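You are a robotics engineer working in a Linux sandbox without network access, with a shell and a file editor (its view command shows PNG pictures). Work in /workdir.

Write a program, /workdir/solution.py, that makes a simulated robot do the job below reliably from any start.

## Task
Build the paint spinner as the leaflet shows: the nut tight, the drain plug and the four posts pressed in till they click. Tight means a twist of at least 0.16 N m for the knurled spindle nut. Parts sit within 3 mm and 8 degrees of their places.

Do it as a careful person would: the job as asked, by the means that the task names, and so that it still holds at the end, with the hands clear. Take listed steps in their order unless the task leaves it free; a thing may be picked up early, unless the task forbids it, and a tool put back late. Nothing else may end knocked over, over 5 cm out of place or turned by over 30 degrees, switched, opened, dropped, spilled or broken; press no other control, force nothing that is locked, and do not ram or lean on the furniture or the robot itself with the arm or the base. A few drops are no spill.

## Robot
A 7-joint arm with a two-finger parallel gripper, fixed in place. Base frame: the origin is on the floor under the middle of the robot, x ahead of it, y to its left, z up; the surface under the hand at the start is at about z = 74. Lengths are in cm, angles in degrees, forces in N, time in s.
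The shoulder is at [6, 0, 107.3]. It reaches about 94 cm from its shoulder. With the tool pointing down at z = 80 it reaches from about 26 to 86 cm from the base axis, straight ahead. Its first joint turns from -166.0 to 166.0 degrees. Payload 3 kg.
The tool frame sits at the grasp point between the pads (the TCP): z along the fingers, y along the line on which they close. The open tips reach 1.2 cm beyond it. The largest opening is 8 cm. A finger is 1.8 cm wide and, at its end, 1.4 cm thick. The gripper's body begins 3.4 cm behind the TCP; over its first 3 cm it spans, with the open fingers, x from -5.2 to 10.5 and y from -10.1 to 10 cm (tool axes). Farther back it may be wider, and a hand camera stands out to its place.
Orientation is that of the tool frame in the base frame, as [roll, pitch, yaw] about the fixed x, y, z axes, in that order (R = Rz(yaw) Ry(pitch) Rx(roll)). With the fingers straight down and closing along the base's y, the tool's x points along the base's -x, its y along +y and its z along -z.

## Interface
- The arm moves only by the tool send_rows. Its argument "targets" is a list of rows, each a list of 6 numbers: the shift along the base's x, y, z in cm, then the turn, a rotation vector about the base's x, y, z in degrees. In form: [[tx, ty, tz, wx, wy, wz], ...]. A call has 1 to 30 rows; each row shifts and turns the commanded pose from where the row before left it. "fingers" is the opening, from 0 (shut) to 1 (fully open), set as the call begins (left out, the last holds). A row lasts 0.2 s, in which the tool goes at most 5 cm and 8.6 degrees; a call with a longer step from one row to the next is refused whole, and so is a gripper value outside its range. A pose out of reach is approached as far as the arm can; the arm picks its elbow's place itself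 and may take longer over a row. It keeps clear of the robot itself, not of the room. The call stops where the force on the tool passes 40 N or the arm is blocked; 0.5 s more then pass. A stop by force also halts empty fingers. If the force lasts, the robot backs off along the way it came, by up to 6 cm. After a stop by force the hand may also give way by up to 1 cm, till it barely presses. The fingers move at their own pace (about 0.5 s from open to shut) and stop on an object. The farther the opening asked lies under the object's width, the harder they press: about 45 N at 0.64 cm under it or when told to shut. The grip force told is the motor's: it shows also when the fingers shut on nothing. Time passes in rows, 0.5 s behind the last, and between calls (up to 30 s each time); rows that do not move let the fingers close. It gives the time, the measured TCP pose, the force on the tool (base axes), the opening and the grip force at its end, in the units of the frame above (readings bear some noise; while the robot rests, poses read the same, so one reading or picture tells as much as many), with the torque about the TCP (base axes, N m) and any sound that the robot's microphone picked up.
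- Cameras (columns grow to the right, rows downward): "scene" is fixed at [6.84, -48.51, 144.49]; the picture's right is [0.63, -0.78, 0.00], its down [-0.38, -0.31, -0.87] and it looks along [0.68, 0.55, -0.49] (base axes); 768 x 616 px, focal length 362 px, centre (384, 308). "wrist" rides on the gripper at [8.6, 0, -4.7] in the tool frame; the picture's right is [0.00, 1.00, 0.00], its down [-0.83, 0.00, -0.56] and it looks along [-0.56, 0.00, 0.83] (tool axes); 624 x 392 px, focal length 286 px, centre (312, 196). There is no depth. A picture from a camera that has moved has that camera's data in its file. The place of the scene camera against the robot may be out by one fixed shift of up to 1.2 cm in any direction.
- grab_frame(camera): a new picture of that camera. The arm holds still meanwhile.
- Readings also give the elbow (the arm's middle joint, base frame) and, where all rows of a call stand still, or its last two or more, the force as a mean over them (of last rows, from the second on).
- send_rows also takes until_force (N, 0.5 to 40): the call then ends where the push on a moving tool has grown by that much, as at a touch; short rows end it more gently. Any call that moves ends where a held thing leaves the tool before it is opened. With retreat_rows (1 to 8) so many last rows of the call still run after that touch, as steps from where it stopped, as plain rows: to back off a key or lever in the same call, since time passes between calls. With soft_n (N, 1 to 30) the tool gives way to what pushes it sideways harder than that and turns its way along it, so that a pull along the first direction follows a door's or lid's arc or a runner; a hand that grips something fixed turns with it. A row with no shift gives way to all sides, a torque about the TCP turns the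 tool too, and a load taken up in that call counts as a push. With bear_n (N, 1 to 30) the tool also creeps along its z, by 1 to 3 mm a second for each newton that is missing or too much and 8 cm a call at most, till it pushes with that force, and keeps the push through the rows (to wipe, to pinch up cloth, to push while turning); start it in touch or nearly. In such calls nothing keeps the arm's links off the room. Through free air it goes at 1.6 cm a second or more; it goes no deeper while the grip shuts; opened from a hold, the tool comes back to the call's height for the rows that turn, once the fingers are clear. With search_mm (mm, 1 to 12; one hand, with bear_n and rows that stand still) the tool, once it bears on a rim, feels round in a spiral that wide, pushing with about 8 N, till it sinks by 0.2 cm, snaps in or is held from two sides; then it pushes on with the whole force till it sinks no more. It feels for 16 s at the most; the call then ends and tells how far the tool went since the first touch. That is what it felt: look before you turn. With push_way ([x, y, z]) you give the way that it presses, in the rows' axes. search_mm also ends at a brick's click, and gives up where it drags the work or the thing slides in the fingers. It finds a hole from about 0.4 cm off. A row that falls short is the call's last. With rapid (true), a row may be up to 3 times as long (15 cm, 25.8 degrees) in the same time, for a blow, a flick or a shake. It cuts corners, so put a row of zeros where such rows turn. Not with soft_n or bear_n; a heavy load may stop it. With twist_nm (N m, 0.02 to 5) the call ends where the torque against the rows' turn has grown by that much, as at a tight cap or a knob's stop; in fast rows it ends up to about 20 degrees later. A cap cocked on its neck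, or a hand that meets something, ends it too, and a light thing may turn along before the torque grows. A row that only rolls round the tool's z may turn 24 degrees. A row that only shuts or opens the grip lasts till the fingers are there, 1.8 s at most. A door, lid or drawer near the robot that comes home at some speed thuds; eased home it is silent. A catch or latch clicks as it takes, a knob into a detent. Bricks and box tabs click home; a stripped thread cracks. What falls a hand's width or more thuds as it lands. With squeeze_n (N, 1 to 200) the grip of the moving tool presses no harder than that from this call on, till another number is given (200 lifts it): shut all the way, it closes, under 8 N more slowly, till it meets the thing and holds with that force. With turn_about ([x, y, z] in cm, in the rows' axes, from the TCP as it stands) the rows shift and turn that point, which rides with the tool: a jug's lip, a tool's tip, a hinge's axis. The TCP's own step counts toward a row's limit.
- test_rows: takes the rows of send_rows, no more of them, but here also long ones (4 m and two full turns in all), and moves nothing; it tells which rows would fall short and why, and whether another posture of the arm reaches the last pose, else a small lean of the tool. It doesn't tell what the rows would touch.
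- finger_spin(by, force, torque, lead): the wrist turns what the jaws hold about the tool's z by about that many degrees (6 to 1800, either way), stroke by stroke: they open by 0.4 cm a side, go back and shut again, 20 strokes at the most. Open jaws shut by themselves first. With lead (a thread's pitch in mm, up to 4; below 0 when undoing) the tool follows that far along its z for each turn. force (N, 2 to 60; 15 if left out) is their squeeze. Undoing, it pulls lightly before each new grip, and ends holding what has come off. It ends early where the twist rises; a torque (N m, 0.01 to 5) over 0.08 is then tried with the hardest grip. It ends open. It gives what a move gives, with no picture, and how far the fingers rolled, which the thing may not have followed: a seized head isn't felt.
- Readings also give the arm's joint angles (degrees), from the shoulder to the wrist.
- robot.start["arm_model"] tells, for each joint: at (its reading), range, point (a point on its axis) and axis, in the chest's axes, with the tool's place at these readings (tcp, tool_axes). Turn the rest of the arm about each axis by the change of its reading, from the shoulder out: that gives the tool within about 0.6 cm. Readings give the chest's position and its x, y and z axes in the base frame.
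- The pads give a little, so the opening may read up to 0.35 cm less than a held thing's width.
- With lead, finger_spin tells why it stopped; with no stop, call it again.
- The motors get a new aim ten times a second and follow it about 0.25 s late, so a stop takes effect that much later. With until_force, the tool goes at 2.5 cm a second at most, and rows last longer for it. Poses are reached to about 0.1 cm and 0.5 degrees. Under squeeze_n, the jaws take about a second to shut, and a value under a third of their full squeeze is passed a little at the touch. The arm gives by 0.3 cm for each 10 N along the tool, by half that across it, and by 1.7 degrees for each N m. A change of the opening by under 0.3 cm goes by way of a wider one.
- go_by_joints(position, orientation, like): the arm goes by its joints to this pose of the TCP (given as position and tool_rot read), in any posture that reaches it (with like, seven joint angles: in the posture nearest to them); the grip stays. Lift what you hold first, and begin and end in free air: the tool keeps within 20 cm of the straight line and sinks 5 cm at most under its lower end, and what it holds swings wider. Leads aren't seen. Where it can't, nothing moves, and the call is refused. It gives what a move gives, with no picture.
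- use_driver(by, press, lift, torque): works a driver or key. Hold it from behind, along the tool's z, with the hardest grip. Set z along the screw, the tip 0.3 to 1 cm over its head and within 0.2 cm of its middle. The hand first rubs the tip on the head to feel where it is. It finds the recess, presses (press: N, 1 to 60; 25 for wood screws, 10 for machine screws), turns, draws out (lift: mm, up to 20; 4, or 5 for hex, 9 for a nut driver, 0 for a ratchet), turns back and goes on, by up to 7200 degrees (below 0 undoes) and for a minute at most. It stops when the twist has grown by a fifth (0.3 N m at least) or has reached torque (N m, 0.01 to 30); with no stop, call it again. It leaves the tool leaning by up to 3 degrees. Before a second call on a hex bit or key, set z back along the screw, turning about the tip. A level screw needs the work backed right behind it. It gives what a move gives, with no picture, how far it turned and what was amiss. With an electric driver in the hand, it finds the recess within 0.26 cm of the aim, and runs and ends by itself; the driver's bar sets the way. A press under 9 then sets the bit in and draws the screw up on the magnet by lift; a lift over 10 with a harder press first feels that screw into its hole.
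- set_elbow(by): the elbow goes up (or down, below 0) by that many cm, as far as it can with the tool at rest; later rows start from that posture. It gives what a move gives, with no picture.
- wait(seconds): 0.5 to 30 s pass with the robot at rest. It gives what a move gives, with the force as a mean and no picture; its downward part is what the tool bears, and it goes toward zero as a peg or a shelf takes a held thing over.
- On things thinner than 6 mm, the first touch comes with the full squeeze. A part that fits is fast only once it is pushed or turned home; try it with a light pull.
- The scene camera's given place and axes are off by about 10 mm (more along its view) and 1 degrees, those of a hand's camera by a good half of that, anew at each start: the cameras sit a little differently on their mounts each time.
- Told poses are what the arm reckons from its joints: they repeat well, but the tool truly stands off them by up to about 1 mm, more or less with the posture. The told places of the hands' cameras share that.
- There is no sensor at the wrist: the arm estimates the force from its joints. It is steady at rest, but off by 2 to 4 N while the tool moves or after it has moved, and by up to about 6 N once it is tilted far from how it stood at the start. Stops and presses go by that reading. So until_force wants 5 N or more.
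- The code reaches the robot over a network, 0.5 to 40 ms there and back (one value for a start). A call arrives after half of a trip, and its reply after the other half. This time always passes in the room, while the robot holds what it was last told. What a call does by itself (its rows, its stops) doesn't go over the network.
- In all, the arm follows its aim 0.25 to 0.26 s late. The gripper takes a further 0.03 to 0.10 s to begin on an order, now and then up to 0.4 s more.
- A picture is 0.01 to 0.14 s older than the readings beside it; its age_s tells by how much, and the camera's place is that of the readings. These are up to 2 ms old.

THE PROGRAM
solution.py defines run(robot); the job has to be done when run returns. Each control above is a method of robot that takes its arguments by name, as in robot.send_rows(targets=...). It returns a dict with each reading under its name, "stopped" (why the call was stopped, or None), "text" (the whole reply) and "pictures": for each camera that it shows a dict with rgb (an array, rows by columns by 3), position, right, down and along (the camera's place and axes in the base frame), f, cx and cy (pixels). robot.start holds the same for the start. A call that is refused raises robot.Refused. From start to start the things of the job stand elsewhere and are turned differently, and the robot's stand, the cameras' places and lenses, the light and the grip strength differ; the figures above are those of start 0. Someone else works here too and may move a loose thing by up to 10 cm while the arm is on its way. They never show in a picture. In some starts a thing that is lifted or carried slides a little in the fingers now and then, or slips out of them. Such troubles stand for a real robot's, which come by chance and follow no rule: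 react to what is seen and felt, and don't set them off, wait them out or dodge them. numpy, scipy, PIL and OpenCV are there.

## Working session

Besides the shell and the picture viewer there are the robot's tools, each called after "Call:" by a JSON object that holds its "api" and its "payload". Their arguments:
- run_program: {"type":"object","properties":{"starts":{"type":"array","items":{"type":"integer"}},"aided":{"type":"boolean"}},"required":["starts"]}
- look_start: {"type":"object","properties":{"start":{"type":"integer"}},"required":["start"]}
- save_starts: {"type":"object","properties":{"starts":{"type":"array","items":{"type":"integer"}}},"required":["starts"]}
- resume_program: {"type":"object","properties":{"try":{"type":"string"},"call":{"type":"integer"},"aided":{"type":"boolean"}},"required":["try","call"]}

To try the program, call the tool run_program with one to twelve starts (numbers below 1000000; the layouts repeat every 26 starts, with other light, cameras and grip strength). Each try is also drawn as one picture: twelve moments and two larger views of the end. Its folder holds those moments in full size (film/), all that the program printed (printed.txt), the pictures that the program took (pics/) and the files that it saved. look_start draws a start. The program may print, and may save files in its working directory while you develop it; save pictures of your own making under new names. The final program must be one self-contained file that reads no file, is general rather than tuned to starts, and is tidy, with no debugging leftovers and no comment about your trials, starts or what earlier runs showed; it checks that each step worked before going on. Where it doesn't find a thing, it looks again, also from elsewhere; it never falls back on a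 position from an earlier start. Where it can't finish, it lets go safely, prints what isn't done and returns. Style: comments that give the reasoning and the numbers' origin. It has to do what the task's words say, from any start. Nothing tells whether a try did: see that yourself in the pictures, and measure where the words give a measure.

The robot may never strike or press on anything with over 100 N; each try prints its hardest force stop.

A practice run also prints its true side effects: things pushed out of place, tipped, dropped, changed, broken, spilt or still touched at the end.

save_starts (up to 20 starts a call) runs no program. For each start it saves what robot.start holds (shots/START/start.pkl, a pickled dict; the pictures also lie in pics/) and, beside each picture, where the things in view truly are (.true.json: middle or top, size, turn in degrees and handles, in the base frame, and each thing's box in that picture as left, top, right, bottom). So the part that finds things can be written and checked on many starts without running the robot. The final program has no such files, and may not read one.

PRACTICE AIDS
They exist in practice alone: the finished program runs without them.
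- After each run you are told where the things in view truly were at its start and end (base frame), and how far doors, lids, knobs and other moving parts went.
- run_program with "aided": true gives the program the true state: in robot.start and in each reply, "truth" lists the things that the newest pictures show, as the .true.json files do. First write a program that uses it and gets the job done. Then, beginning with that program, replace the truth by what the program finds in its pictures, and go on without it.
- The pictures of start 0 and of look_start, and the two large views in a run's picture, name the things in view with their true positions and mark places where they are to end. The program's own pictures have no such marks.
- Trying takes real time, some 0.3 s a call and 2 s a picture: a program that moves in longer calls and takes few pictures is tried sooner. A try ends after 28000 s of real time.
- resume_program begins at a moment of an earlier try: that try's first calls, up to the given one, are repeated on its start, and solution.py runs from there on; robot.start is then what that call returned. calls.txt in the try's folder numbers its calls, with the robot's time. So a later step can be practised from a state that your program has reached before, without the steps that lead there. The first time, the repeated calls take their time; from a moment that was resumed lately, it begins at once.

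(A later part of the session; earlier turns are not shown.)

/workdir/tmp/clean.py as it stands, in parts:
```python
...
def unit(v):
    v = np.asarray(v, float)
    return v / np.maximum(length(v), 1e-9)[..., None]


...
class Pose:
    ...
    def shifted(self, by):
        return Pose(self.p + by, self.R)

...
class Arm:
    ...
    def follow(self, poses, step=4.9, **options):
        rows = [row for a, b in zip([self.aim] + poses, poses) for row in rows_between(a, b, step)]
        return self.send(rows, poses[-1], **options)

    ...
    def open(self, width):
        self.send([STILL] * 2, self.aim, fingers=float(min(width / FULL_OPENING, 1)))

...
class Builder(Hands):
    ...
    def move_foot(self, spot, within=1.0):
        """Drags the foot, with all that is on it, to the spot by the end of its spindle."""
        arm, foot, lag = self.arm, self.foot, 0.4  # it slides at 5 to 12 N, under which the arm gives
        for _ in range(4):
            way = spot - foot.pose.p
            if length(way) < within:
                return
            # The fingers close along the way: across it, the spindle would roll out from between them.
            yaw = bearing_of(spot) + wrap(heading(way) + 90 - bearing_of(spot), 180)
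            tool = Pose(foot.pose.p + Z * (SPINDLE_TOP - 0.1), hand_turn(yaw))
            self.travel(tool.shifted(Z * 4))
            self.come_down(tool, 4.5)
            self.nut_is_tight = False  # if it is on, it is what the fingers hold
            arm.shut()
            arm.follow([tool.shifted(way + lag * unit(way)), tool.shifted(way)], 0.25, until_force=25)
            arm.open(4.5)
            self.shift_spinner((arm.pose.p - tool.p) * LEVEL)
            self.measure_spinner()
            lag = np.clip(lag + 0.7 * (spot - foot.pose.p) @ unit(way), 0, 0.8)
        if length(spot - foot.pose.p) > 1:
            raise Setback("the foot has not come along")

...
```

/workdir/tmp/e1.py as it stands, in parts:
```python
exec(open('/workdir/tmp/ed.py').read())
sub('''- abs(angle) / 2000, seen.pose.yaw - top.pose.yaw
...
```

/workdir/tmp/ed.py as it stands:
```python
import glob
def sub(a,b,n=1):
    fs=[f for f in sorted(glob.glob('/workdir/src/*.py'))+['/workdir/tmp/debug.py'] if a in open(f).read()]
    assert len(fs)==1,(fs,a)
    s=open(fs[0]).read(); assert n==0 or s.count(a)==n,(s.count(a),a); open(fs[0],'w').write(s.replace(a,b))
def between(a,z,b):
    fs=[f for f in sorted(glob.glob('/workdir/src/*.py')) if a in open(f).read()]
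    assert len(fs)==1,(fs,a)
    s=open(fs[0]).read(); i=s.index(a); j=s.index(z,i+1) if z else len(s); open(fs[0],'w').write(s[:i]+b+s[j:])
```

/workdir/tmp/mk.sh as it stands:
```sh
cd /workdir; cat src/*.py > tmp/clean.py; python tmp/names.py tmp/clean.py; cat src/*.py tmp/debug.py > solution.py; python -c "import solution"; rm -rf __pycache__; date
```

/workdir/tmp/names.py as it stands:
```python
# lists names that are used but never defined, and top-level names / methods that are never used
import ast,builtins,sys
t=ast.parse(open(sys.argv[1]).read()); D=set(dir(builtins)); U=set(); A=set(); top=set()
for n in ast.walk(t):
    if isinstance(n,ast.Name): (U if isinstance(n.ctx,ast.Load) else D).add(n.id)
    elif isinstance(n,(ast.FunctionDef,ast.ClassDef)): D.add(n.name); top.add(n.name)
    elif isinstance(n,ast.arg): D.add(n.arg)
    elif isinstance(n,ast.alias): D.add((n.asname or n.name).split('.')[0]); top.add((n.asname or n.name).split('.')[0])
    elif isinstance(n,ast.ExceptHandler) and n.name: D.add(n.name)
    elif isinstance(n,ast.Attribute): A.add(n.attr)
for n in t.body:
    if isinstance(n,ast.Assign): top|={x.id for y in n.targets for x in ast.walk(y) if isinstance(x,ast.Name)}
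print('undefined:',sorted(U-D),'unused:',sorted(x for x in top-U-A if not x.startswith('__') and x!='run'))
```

```bash
cd /workdir && tail -3 runs/065_start205/io.txt | cut -c1-400; grep -h "until_force': 25" runs/06[0124]*/io.txt | sed "s/'targets': //; s/, 0.0, 0.0, 0.0, 0.0//; s/'until_force': 25//; s/ j \[.*\] / /" | cut -c1-190; grep -n '"foot"' -A3 src/c_parts.py | head -12
```

```text
84 send_r {'targets': ([-0.18, -0.54, 0.0, 0.0, 0.0, 0.0], 6), 'until_force': 25} -> 2319.4 [66.72, 11.62, 89.14] [179.4, 0.2, 161.8] F [10.0, 19.5, 7.3] T [0.35, 0.14, 0.22] w 2.74 19.9 j [21, 25, -10, 112, 7, 42, 24]  
85 send_r {'targets': ([0.0, 0.0, 0.0, 0.0, 0.0, 0.0], 2), 'fingers': 0.5625} -> 2321.4 [66.8, 11.99, 89.01] [179.6, 0.2, 162.2] F [1.1, -2.1, -0.2] T [0.32, 0.05, 0.04] w 4.52 0.1 j [21, 26, -10, 112, 7, 42, 24]  
86 send_r {'targets': ([0.0, 0.0, 2.8, 0.0, 0.0, 0.0], 2)} -> 2322.4 [66.48, 10.58, 91.51] [180.0, 0.0, 161.2] F [0.7, -0.9, -0.6] T [0.23, 0.17, -0.06] w 4.52 0.1 j [20, 23, -11, 113, 6, 45, 25]  
116 send_r {([-6.0, 4.36], 30), } -> 175.7 [37.83, 65.61, 88.79] [-179.9, -0.4, -115.0] F [9.8, -10.2, 2.8] T [0.2, 0.12, -0.13] w 0.74 36.7  
117 send_r {([-0.48, 0.35], 6), } -> 177.4 [36.92, 66.28, 88.77] [180.0, -0.3, -114.9] F [4.7, -1.6, 1.2] T [0.1, 0.15, -0.01] w 0.74 36.8  
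269 send_r {([5.9, -4.48], 30), } -> 450.1 [42.6, 61.97, 88.82] [179.9, -0.1, -120.8] F [-6.4, 4.0, 0.0] T [-0.14, 0.02, -0.03] w 0.74 37.0  
270 send_r {([0.27, -0.21], 5), } -> 451.6 [43.14, 61.54, 88.82] [179.9, -0.1, -120.8] F [-4.1, -1.7, 0.3] T [-0.16, -0.24, -0.09] w 0.74 36.5  
1074 send_r {([-6.04, 4.36], 30), } -> 1887.0 [37.64, 65.69, 88.76] [-179.9, -0.1, -115.2] F [7.5, -5.7, 1.0] T [-0.16, -0.06, 0.0] w 2.69 25.6  
1075 send_r {([-0.48, 0.35], 6), } -> 1888.7 [36.99, 66.13, 88.77] [-179.9, -0.1, -115.2] F [3.9, -1.8, -0.6] T [-0.16, -0.17, -0.06] w 2.69 25.7  
1198 send_r {([5.86, -4.38], 30), } -> 2125.2 [42.4, 62.09, 88.93] [179.7, 0.3, -120.9] F [-12.0, 6.9, 4.8] T [-0.14, -0.01, -0.12] w 2.69 23.6  
1199 send_r {([0.27, -0.2], 5), } -> 2126.7 [43.09, 61.62, 88.95] [179.8, 0.3, -121.0] F [-4.7, 2.4, 4.1] T [-0.11, 0.18, -0.13] w 2.69 22.9  
645 send_r {([-4.18, -6.22], 30), } -> 1056.4 [65.95, 18.34, 88.82] [180.0, 0.1, -166.9] F [-0.9, -0.3, -1.8] T [0.04, 0.03, -0.15] w 0.0 0.1  
646 send_r {([-3.4, -5.06], 28), } -> 1062.5 [62.5, 13.18, 88.82] [180.0, 0.0, -166.9] F [-0.5, -1.2, -1.0] T [0.15, -0.1, -0.09] w 0.0 0.1  
662 send_r {([-2.97, -1.44], 21), } -> 1092.1 [62.49, 13.12, 88.8] [-179.9, 0.0, -166.7] F [-1.8, -2.3, 0.4] T [0.14, -0.3, 0.08] w 0.0 0.1  
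679 send_r {([-2.65, -2.67], 23), } -> 1123.2 [62.52, 13.2, 88.81] [-179.9, 0.0, -166.9] F [-1.3, -3.3, -2.2] T [0.23, -0.42, -0.08] w 0.0 0.1  
695 send_r {([-1.38, -1.57], 16), } -> 1151.8 [62.53, 13.22, 88.75] [179.8, 0.0, -167.0] F [-2.0, -1.6, 0.4] T [0.14, -0.33, -0.02] w 0.0 27.0  
718 send_r {([7.37, -0.12], 30), } -> 1191.1 [75.33, 18.12, 88.82] [-179.7, -0.1, -165.5] F [-1.9, -2.3, -2.1] T [0.21, -0.12, 0.07] w 0.0 0.0  
719 send_r {([1.81, -0.03], 11), } -> 1193.8 [77.18, 18.14, 88.78] [-179.7, -0.1, -165.5] F [-0.2, -1.0, -2.0] T [0.12, -0.02, -0.11] w 0.0 0.1  
736 send_r {([2.84, -0.5], 19), } -> 1224.4 [77.12, 18.03, 88.78] [179.9, -0.2, -165.8] F [0.3, -2.3, -1.0] T [0.27, 0.01, -0.02] w 0.0 0.2  
752 send_r {([2.91, -0.67], 20), } -> 1254.3 [77.11, 18.09, 88.76] [-179.8, -0.1, -166.1] F [-0.3, -2.1, -1.5] T [0.28, -0.02, -0.04] w 0.0 0.1  
768 send_r {([2.77, -0.34], 19), } -> 1284.0 [77.17, 18.05, 88.74] [179.8, -0.3, -166.0] F [-0.3, -1.6, -1.1] T [0.25, -0.01, -0.13] w 0.0 0.2  
790 send_r {([-7.41, -0.55], 30), } -> 1322.4 [66.33, 18.33, 88.71] [179.9, 0.1, -162.1] F [1.7, -1.9, 0.2] T [0.26, 0.03, -0.07] w 0.09 0.1  
791 send_r {([-5.28, -0.39], 25), } -> 1327.9 [61.0, 17.86, 88.68] [179.9, 0.0, -162.1] F [-1.4, -1.1, -0.7] T [0.08, -0.14, 0.03] w 0.09 0.1  
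807 send_r {([-2.42, -0.5], 18), } -> 1357.6 [61.0, 17.81, 88.67] [180.0, 0.0, -162.2] F [-0.2, -0.9, -0.2] T [-0.01, -0.06, -0.03] w 0.01 0.0  
824 send_r {([-2.68, -0.56], 19), } -> 1387.5 [61.13, 17.88, 88.72] [179.9, -0.1, -162.2] F [-1.1, -1.4, -0.8] T [0.07, -0.2, -0.1] w 0.0 26.6  
841 send_r {([-2.43, -0.53], 18), } -> 1417.3 [61.1, 17.93, 88.76] [180.0, 0.0, -162.3] F [-0.5, -2.3, -1.1] T [0.23, -0.11, 0.04] w 0.0 26.3  
864 send_r {([5.41, -5.0], 30), } -> 1459.6 [71.66, 17.04, 88.85] [179.9, -0.1, -169.3] F [-7.3, 7.6, 1.2] T [-0.06, -0.09, -0.14] w 0.72 29.8  
865 send_r {([3.67, -3.39], 24), } -> 1464.9 [75.64, 13.31, 88.83] [179.9, 0.0, -169.5] F [2.1, 3.1, 1.2] T [0.01, 0.1, -0.06] w 0.73 29.9  
951 send_r {([-5.87, 4.63], 30), } -> 1596.9 [69.35, 17.4, 88.97] [179.9, 0.6, -164.5] F [11.1, -8.3, 0.6] T [0.2, -0.19, -0.04] w 0.73 31.0  
952 send_r {([-0.08, 0.06], 4), } -> 1598.2 [68.89, 17.72, 88.98] [179.8, 0.3, -164.4] F [1.0, -5.8, 2.5] T [0.25, -0.23, 0.01] w 0.73 30.8  
78 send_r {([-2.0, 3.46], 20), } -> 124.3 [72.18, 35.93, 88.78] [180.0, 0.0, -151.4] F [2.3, -6.9, 0.8] T [0.24, 0.01, 0.08] w 0.74 32.5  
141 send_r {([1.79, -3.04], 18), } -> 227.7 [73.65, 33.22, 88.84] [180.0, -0.2, -154.2] F [-6.2, 1.7, 0.9] T [0.11, -0.16, -0.12] w 0.74 32.5  
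174 send_r {([0.25, -0.37], 8), } -> 274.1 [74.05, 32.75, 88.81] [-180.0, -0.2, -154.2] F [1.2, -2.6, -0.2] T [0.34, 0.03, 0.11] w 0.74 32.7  
437 send_r {([2.29, -7.05], 30), } -> 759.8 [63.32, -41.38, 88.77] [-179.9, -0.1, 143.1] F [1.3, 0.4, -2.0] T [-0.01, 0.17, 0.15] w 0.0 0.1 stopped in row 25: the held thing left the tool; t
454 send_r {([1.48, -3.77], 24), } -> 794.1 [64.26, -43.97, 88.82] [179.9, 0.3, 143.0] F [7.5, -5.3, -1.4] T [-0.2, -0.01, -0.06] w 0.68 26.4  
533 send_r {([-1.9, 7.25], 30), } -> 931.1 [61.88, -36.46, 88.77] [180.0, -0.7, 147.1] F [1.2, -0.1, -2.5] T [-0.05, 0.15, -0.11] w 0.0 0.1 stopped in row 30: the held thing left the tool; t
549 send_r {([-0.96, 1.92], 16), } -> 962.3 [61.3, -35.79, 88.95] [179.9, 0.0, 146.9] F [-7.3, 5.5, 2.0] T [-0.06, 0.26, -0.09] w 0.74 32.4  
79 send_r {([-2.29, 7.05], 30), } -> 126.0 [66.72, 34.5, 88.81] [-180.0, 0.0, -149.7] F [2.4, -7.2, 0.6] T [0.05, -0.1, 0.03] w 0.74 32.3  
80 send_r {([-0.18, 0.56], 6), } -> 127.7 [66.51, 35.17, 88.81] [-180.0, 0.0, -149.6] F [3.9, -4.5, -0.9] T [0.07, -0.11, 0.02] w 0.74 32.5  
134 send_r {([2.41, -6.87], 30), } -> 218.3 [68.56, 28.96, 88.81] [179.9, 0.2, -155.9] F [-4.7, 10.4, -0.8] T [-0.13, -0.06, 0.02] w 0.74 34.3  
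135 send_r {([0.11, -0.31], 5), } -> 219.8 [68.86, 28.11, 88.79] [180.0, 0.2, -156.0] F [-3.3, 2.1, -0.8] T [-0.26, -0.2, 0.06] w 0.74 34.8  
124 send_r {([6.0, 4.36], 30), } -> 212.9 [78.12, -20.92, 88.78] [-179.9, 0.0, 163.9] F [-2.5, 0.5, -1.5] T [-0.31, -0.21, 0.05] w 0.0 20.4 stopped in row 30: the held thing left the tool; t
158 send_r {([1.97, 0.68], 16), } -> 261.3 [78.78, -20.9, 88.79] [-180.0, 0.2, 163.9] F [6.8, -2.2, -2.6] T [0.0, -0.15, 0.26] w 0.76 26.0  
225 send_r {([-5.76, -4.52], 30), } -> 373.9 [72.72, -24.85, 89.03] [179.8, 0.2, 159.2] F [5.8, 6.9, -1.8] T [-0.19, -0.09, 0.03] w 0.72 26.4  
226 send_r {([-0.26, -0.2], 5), } -> 375.4 [72.18, -25.25, 89.01] [179.8, 0.1, 159.2] F [-0.6, 5.2, 2.6] T [0.0, -0.08, 0.13] w 0.72 25.6  
258 send_r {([-0.41, -0.05], 8), } -> 421.0 [71.81, -25.36, 88.82] [-180.0, -0.3, 159.2] F [-10.2, 5.5, 2.5] T [-0.3, -0.14, 0.12] w 0.72 19.7  
112 send_r {([-2.0, -3.46], 20), } -> 199.3 [66.97, 14.61, 88.93] [179.9, 0.3, -166.7] F [-2.9, 1.3, 5.1] T [-0.04, 0.23, 0.01] w 0.72 21.4  
172 send_r {([1.48, 3.22], 18), } -> 308.4 [69.08, 17.59, 88.89] [-180.0, -0.1, -164.3] F [0.5, -5.7, 4.6] T [0.03, 0.03, 0.08] w 0.72 20.6  
205 send_r {([0.31, 0.51], 10), } -> 354.7 [69.32, 18.12, 88.78] [179.9, 0.4, -164.0] F [10.0, 1.0, 0.5] T [0.23, 0.12, -0.05] w 0.72 20.8  
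1035 send_r {([-6.0, -4.43], 30), } -> 1702.3 [63.21, 13.8, 88.85] [-179.9, 0.3, -166.8] F [8.6, 4.7, 0.5] T [0.57, 0.02, -0.12] w 2.7 20.7  
1036 send_r {([-0.48, -0.35], 6), } -> 1704.0 [62.55, 13.3, 88.86] [-179.9, 0.3, -166.9] F [4.1, 0.5, 3.1] T [0.44, 0.2, -0.03] w 2.7 20.7  
1199 send_r {([5.91, 4.27], 30), } -> 1919.2 [68.26, 17.3, 88.77] [179.8, 0.1, -164.1] F [1.3, 0.4, 0.6] T [0.07, 0.21, 0.05] w 0.0 16.7 stopped in row 30: the held thing left the tool; the 
1216 send_r {([2.72, 1.59], 20), } -> 1950.9 [68.45, 17.6, 88.77] [-179.7, 0.3, -163.6] F [5.1, 1.7, -2.2] T [0.3, 0.1, 0.0] w 0.0 16.3 stopped in row 12: the held thing left the tool; the c
1233 send_r {([2.53, 1.25], 19), } -> 1983.5 [69.0, 18.01, 88.82] [179.9, -0.3, -164.4] F [1.8, -2.6, -1.2] T [0.37, 0.18, -0.03] w 0.0 16.3 stopped in row 13: the held thing left the tool; 
1249 send_r {([2.13, 0.88], 17), } -> 2015.8 [69.92, 18.32, 88.85] [179.7, 0.3, -163.7] F [1.3, -2.0, 0.8] T [0.3, 0.14, -0.03] w 0.0 16.3 stopped in row 16: the held thing left the tool; th
1265 send_r {([1.31, 0.33], 9), } -> 2046.4 [68.97, 17.94, 88.79] [180.0, -0.4, -164.3] F [-2.3, -3.4, -0.1] T [0.27, 0.34, 0.05] w 2.7 21.1  
1281 send_r {([0.38, 0.07], 8), } -> 2077.2 [69.31, 18.02, 88.83] [180.0, 0.0, -164.3] F [6.4, 0.1, -0.3] T [0.24, 0.04, -0.05] w 2.7 20.9  
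1333 send_r {([-7.43, -0.04], 30), } -> 2175.7 [65.86, 17.89, 88.75] [179.8, 0.0, -161.9] F [2.2, -1.7, 1.6] T [0.2, 0.24, 0.05] w 0.0 14.7 stopped in row 16: the held thing left the tool; t
1349 send_r {([-7.47, -0.43], 30), } -> 2210.9 [61.1, 18.03, 88.87] [180.0, 0.4, -162.1] F [11.2, -0.6, 1.9] T [0.32, -0.15, 0.07] w 2.7 19.8  
1350 send_r {([0.3, 0.02], 6), } -> 2212.7 [60.62, 18.04, 88.82] [179.9, -0.3, -162.0] F [-11.5, -3.0, 4.8] T [0.25, 0.14, 0.04] w 2.7 20.7  
1522 send_r {([7.31, -0.17], 30), } -> 2515.6 [66.02, 18.12, 88.76] [-179.8, 0.0, -164.0] F [0.6, -2.4, 0.0] T [0.26, 0.03, -0.03] w 0.0 16.8 stopped in row 23: the held thing left the tool;
1538 send_r {([5.38, 0.11], 29), } -> 2550.0 [69.36, 18.18, 88.72] [179.9, 0.3, -164.0] F [12.2, 1.5, 0.1] T [0.21, 0.11, 0.03] w 2.7 20.4  
1555 send_r {([0.33, -0.07], 9), } -> 2582.0 [69.31, 18.03, 88.77] [-179.9, 0.1, -164.1] F [12.0, 1.6, -0.5] T [-0.02, 0.21, 0.0] w 2.7 20.9  
78 send_r {([-2.0, 3.46], 20), } -> 128.9 [72.25, 36.05, 88.86] [180.0, 0.0, -151.2] F [2.2, -5.8, 1.1] T [0.37, -0.02, -0.05] w 0.76 29.0  
141 send_r {([1.76, -3.05], 18), } -> 231.6 [73.82, 33.33, 88.92] [-180.0, 0.0, -153.9] F [-3.3, 6.0, 0.8] T [0.2, -0.03, 0.02] w 0.74 29.0  
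174 send_r {([0.21, -0.35], 8), } -> 277.7 [74.04, 32.93, 88.84] [180.0, -0.1, -154.1] F [-0.4, 0.9, -0.4] T [0.08, -0.04, -0.08] w 0.74 28.3  
78 send_r {([-2.29, 7.05], 30), } -> 128.5 [66.99, 34.28, 88.97] [-179.8, -0.1, -149.8] F [2.2, -9.1, 3.4] T [-0.11, -0.24, -0.2] w 0.75 19.0  
79 send_r {([-0.18, 0.56], 6), } -> 130.3 [66.77, 34.94, 89.0] [-179.8, 0.0, -149.8] F [5.0, -5.3, 2.9] T [-0.1, -0.22, -0.2] w 0.75 18.9  
133 send_r {([2.34, -7.06], 30), } -> 220.8 [68.97, 28.12, 88.81] [-180.0, 0.1, -155.8] F [-3.7, 8.8, 0.6] T [-0.16, -0.13, -0.1] w 0.72 27.9  
134 send_r {([-0.05, 0.14], 3), } -> 221.9 [68.97, 28.12, 88.81] [-180.0, 0.1, -155.8] F [-5.4, 5.4, 1.4] T [-0.03, -0.17, -0.02] w 0.72 27.9  
27:    "foot": Shape(SLATE, GREY).drum(7.95, 0.2, 1.88, 0.3, 1, 0).drum(1.5, 0, 6.0, 0, 0)
28-                              .drum(0.5, 6.0, 13.4, 0, 0).drum(0.4, 13.4, 14.9, 0, 0.5, bevel=0.05),
29-    # The two edges of the bowl's rim are easily mistaken for each other, so its tube counts most.
30-    "bowl": Shape(GREY).drum(12, 0.4, 5.03, top=0.4).bore(11.67, 0, 5.03, top=0.4, low=0)
```

```bash
cd /workdir && python - <<'E'
exec(open('tmp/ed.py').read())
sub('''            arm.follow([tool.shifted(way + lag * unit(way)), tool.shifted(way)], 0.25, until_force=25)
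''','''            eased = tool.shifted(Z * 0.25)  # a pull of 8 N, or the foot would tip and jam under the hand
            arm.follow([eased, eased.shifted(way + lag * unit(way)), tool.shifted(way)], 0.25, until_force=25)
''')
E
python tmp/res.py 064_start205 1325 'self.move_foot(self.home+toward(200)*8); self.move_foot(self.home,0.3); self.move_foot(self.home+toward(100)*8); self.move_foot(self.home,0.3); self.tighten()'
```

```text
undefined: [] unused: []
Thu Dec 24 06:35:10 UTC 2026
```

Call:
{"api": "resume_program", "payload": {"try": "064_start205", "call": 1325, "aided": true}}

```text
start 205: the program ran to its end; ended at 2403 s after 129 calls; force stops 0; side effects: none; picture: runs/066_start205/film.png
truly, at the start (base frame, cm): splash bowl middle [69.2, 47.4, 76.5], turned 27.0 degrees; spacer sleeve middle [57.5, -12.5, 74.7], turned 13.0 degrees; ball bearing middle [59.6, -18.0, 74.5], turned -47.0 degrees; paint shield middle [40.6, -25.5, 74.6], turned 120.0 degrees; spinner hub middle [85.7, -34.6, 75.6], turned 170.0 degrees; wide washer middle [61.9, -26.0, 74.1], turned -57.0 degrees; red spinner arm middle [66.7, -3.9, 75.8], turned 2.0 degrees; yellow spinner arm middle [72.9, -12.2, 75.6], turned 16.0 degrees; drain plug middle [60.6, 5.0, 75.3], turned 61.0 degrees; red canvas post middle [53.8, -2.2, 76.0], turned -54.0 degrees; red canvas post middle [41.4, 3.9, 76.0], turned 42.0 degrees; yellow canvas post middle [87.7, -7.8, 75.6], turned -131.0 degrees; yellow canvas post middle [81.3, 14.3, 75.6], turned 84.0 degrees; knurled spindle nut middle [90.4, -2.7, 74.7], turned -71.0 degrees
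truly, at the end (base frame, cm): splash bowl middle [69.4, 18.3, 78.5], turned -93.0 degrees; spacer sleeve middle [69.4, 18.2, 80.9], turned 35.0 degrees; paint shield middle [69.4, 18.2, 83.3], turned 137.0 degrees; spinner hub middle [69.4, 18.2, 85.6], turned -3.0 degrees; wide washer middle [69.4, 18.2, 87.3], turned -29.0 degrees; red spinner arm middle [69.4, 18.2, 86.0], turned 88.0 degrees; yellow spinner arm middle [69.4, 18.2, 86.8], turned -3.0 degrees; drain plug middle [60.1, 18.7, 77.3], turned 157.0 degrees; red canvas post middle [69.7, 26.2, 87.7], turned -36.0 degrees; red canvas post middle [69.1, 10.2, 87.7], turned -2.0 degrees; yellow canvas post middle [63.8, 4.5, 74.8], turned 84.0 degrees; yellow canvas post middle [77.3, 17.9, 88.1], turned 130.0 degrees; knurled spindle nut middle [69.4, 18.2, 88.2], turned -65.0 degrees; cast spinner foot middle [69.4, 18.2, 81.4], turned -93.0 degrees
```

```bash
cd /workdir && cat > tmp/drag.sh <<'E'
cd /workdir; grep -h "until_force': 25" runs/$1*/io.txt | sed "s/'targets': //; s/, 0.0, 0.0, 0.0\]/]/; s/'until_force': 25//; s/ j \[.*\] / /; s/ T \[[^]]*\]//; s/send_r//" | cut -c1-160
E
sh tmp/drag.sh 066; cat runs/066_start205/out.txt | sed 's/ \+/ /g' | cut -c1-120 | head -20
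```

```text
10  {([-6.5, -2.37, 0.25], 30), } -> 2179.5 [63.33, 15.94, 89.19] [179.6, 0.0, 109.9] F [12.9, 3.1, 0.4] w 2.7 19.1  
11  {([-1.02, -0.37, -0.25], 8), } -> 2181.7 [62.05, 15.51, 89.2] [179.7, 0.0, 109.9] F [2.5, -2.3, 8.9] w 2.7 19.1  
29  {([6.47, 2.24, 0.25], 30), } -> 2217.6 [68.43, 17.7, 88.93] [-179.8, -0.1, 109.2] F [-12.5, -7.5, 3.3] w 2.7 21.1  
30  {([0.78, 0.27, -0.25], 7), } -> 2219.6 [69.43, 18.03, 88.97] [-179.9, 0.0, 109.2] F [-0.5, -3.8, 4.9] w 2.7 20.1  
48  {([-1.3, 6.8, 0.25], 30), } -> 2255.0 [68.46, 23.0, 89.14] [-179.7, 0.2, -169.3] F [-0.9, 1.0, 1.7] w 2.74 20.0 stopped in row 27: the force on the tool cha
66  {([-0.53, 2.9, 0.0], 21), } -> 2289.1 [68.15, 25.72, 88.93] [179.9, -0.1, -169.6] F [0.1, -2.9, 3.2] w 2.74 20.1  
84  {([1.08, -6.73, 0.25], 30), } -> 2323.0 [69.09, 19.64, 89.25] [179.5, -0.1, -170.1] F [2.0, 11.1, -0.7] w 2.7 19.6  
85  {([0.17, -1.05, -0.25], 8), } -> 2325.1 [69.37, 18.14, 89.26] [179.6, -0.1, -170.4] F [-4.6, 0.2, 6.7] w 2.7 19.6  
 19 foot now foot true [62.1, 15.5, 81.4] err [-0.04 0.01 0.05] tilt 0/0
 39 foot now foot true [69.4, 18.0, 81.4] err [0.03 0.03 0.05] tilt 0/0
 48 ~ send_rows [68.46, 23.0, 89.14] F [-0.9, 1.0, 1.7] w 2.74 stopped in row 27: the force on the tool changed by as mu
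 75 foot now foot true [68.2, 25.7, 81.4] err [-0.14 0.1 0.05] tilt 0/0
 93 foot now foot true [69.4, 18.2, 81.4] err [-0.03 -0.05 0.05] tilt 0/0
 93 tighten
 101 ~ finger_spin [69.41, 18.12, 89.2] F [1.4, -3.8, 2.0] w 4.29 22.0 the twist at the wrist rose to the torque asked f
 105 twist 0.19
 109 twist 0.12
 113 twist 0.00
 117 twist 0.00
 121 twist 0.21
 129 !!! Not done: yellow post not in place. 
 129 END clock 2403.0 cpu 25 pictures 17
```

```bash
cd /workdir && sh tmp/mk.sh && rm -rf tmp/src_067 && cp -r src tmp/src_067; df -h . | tail -1
```

```text
undefined: [] unused: []
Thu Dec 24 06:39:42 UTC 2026
/dev/vda        252G   11G   72G  13% /
```

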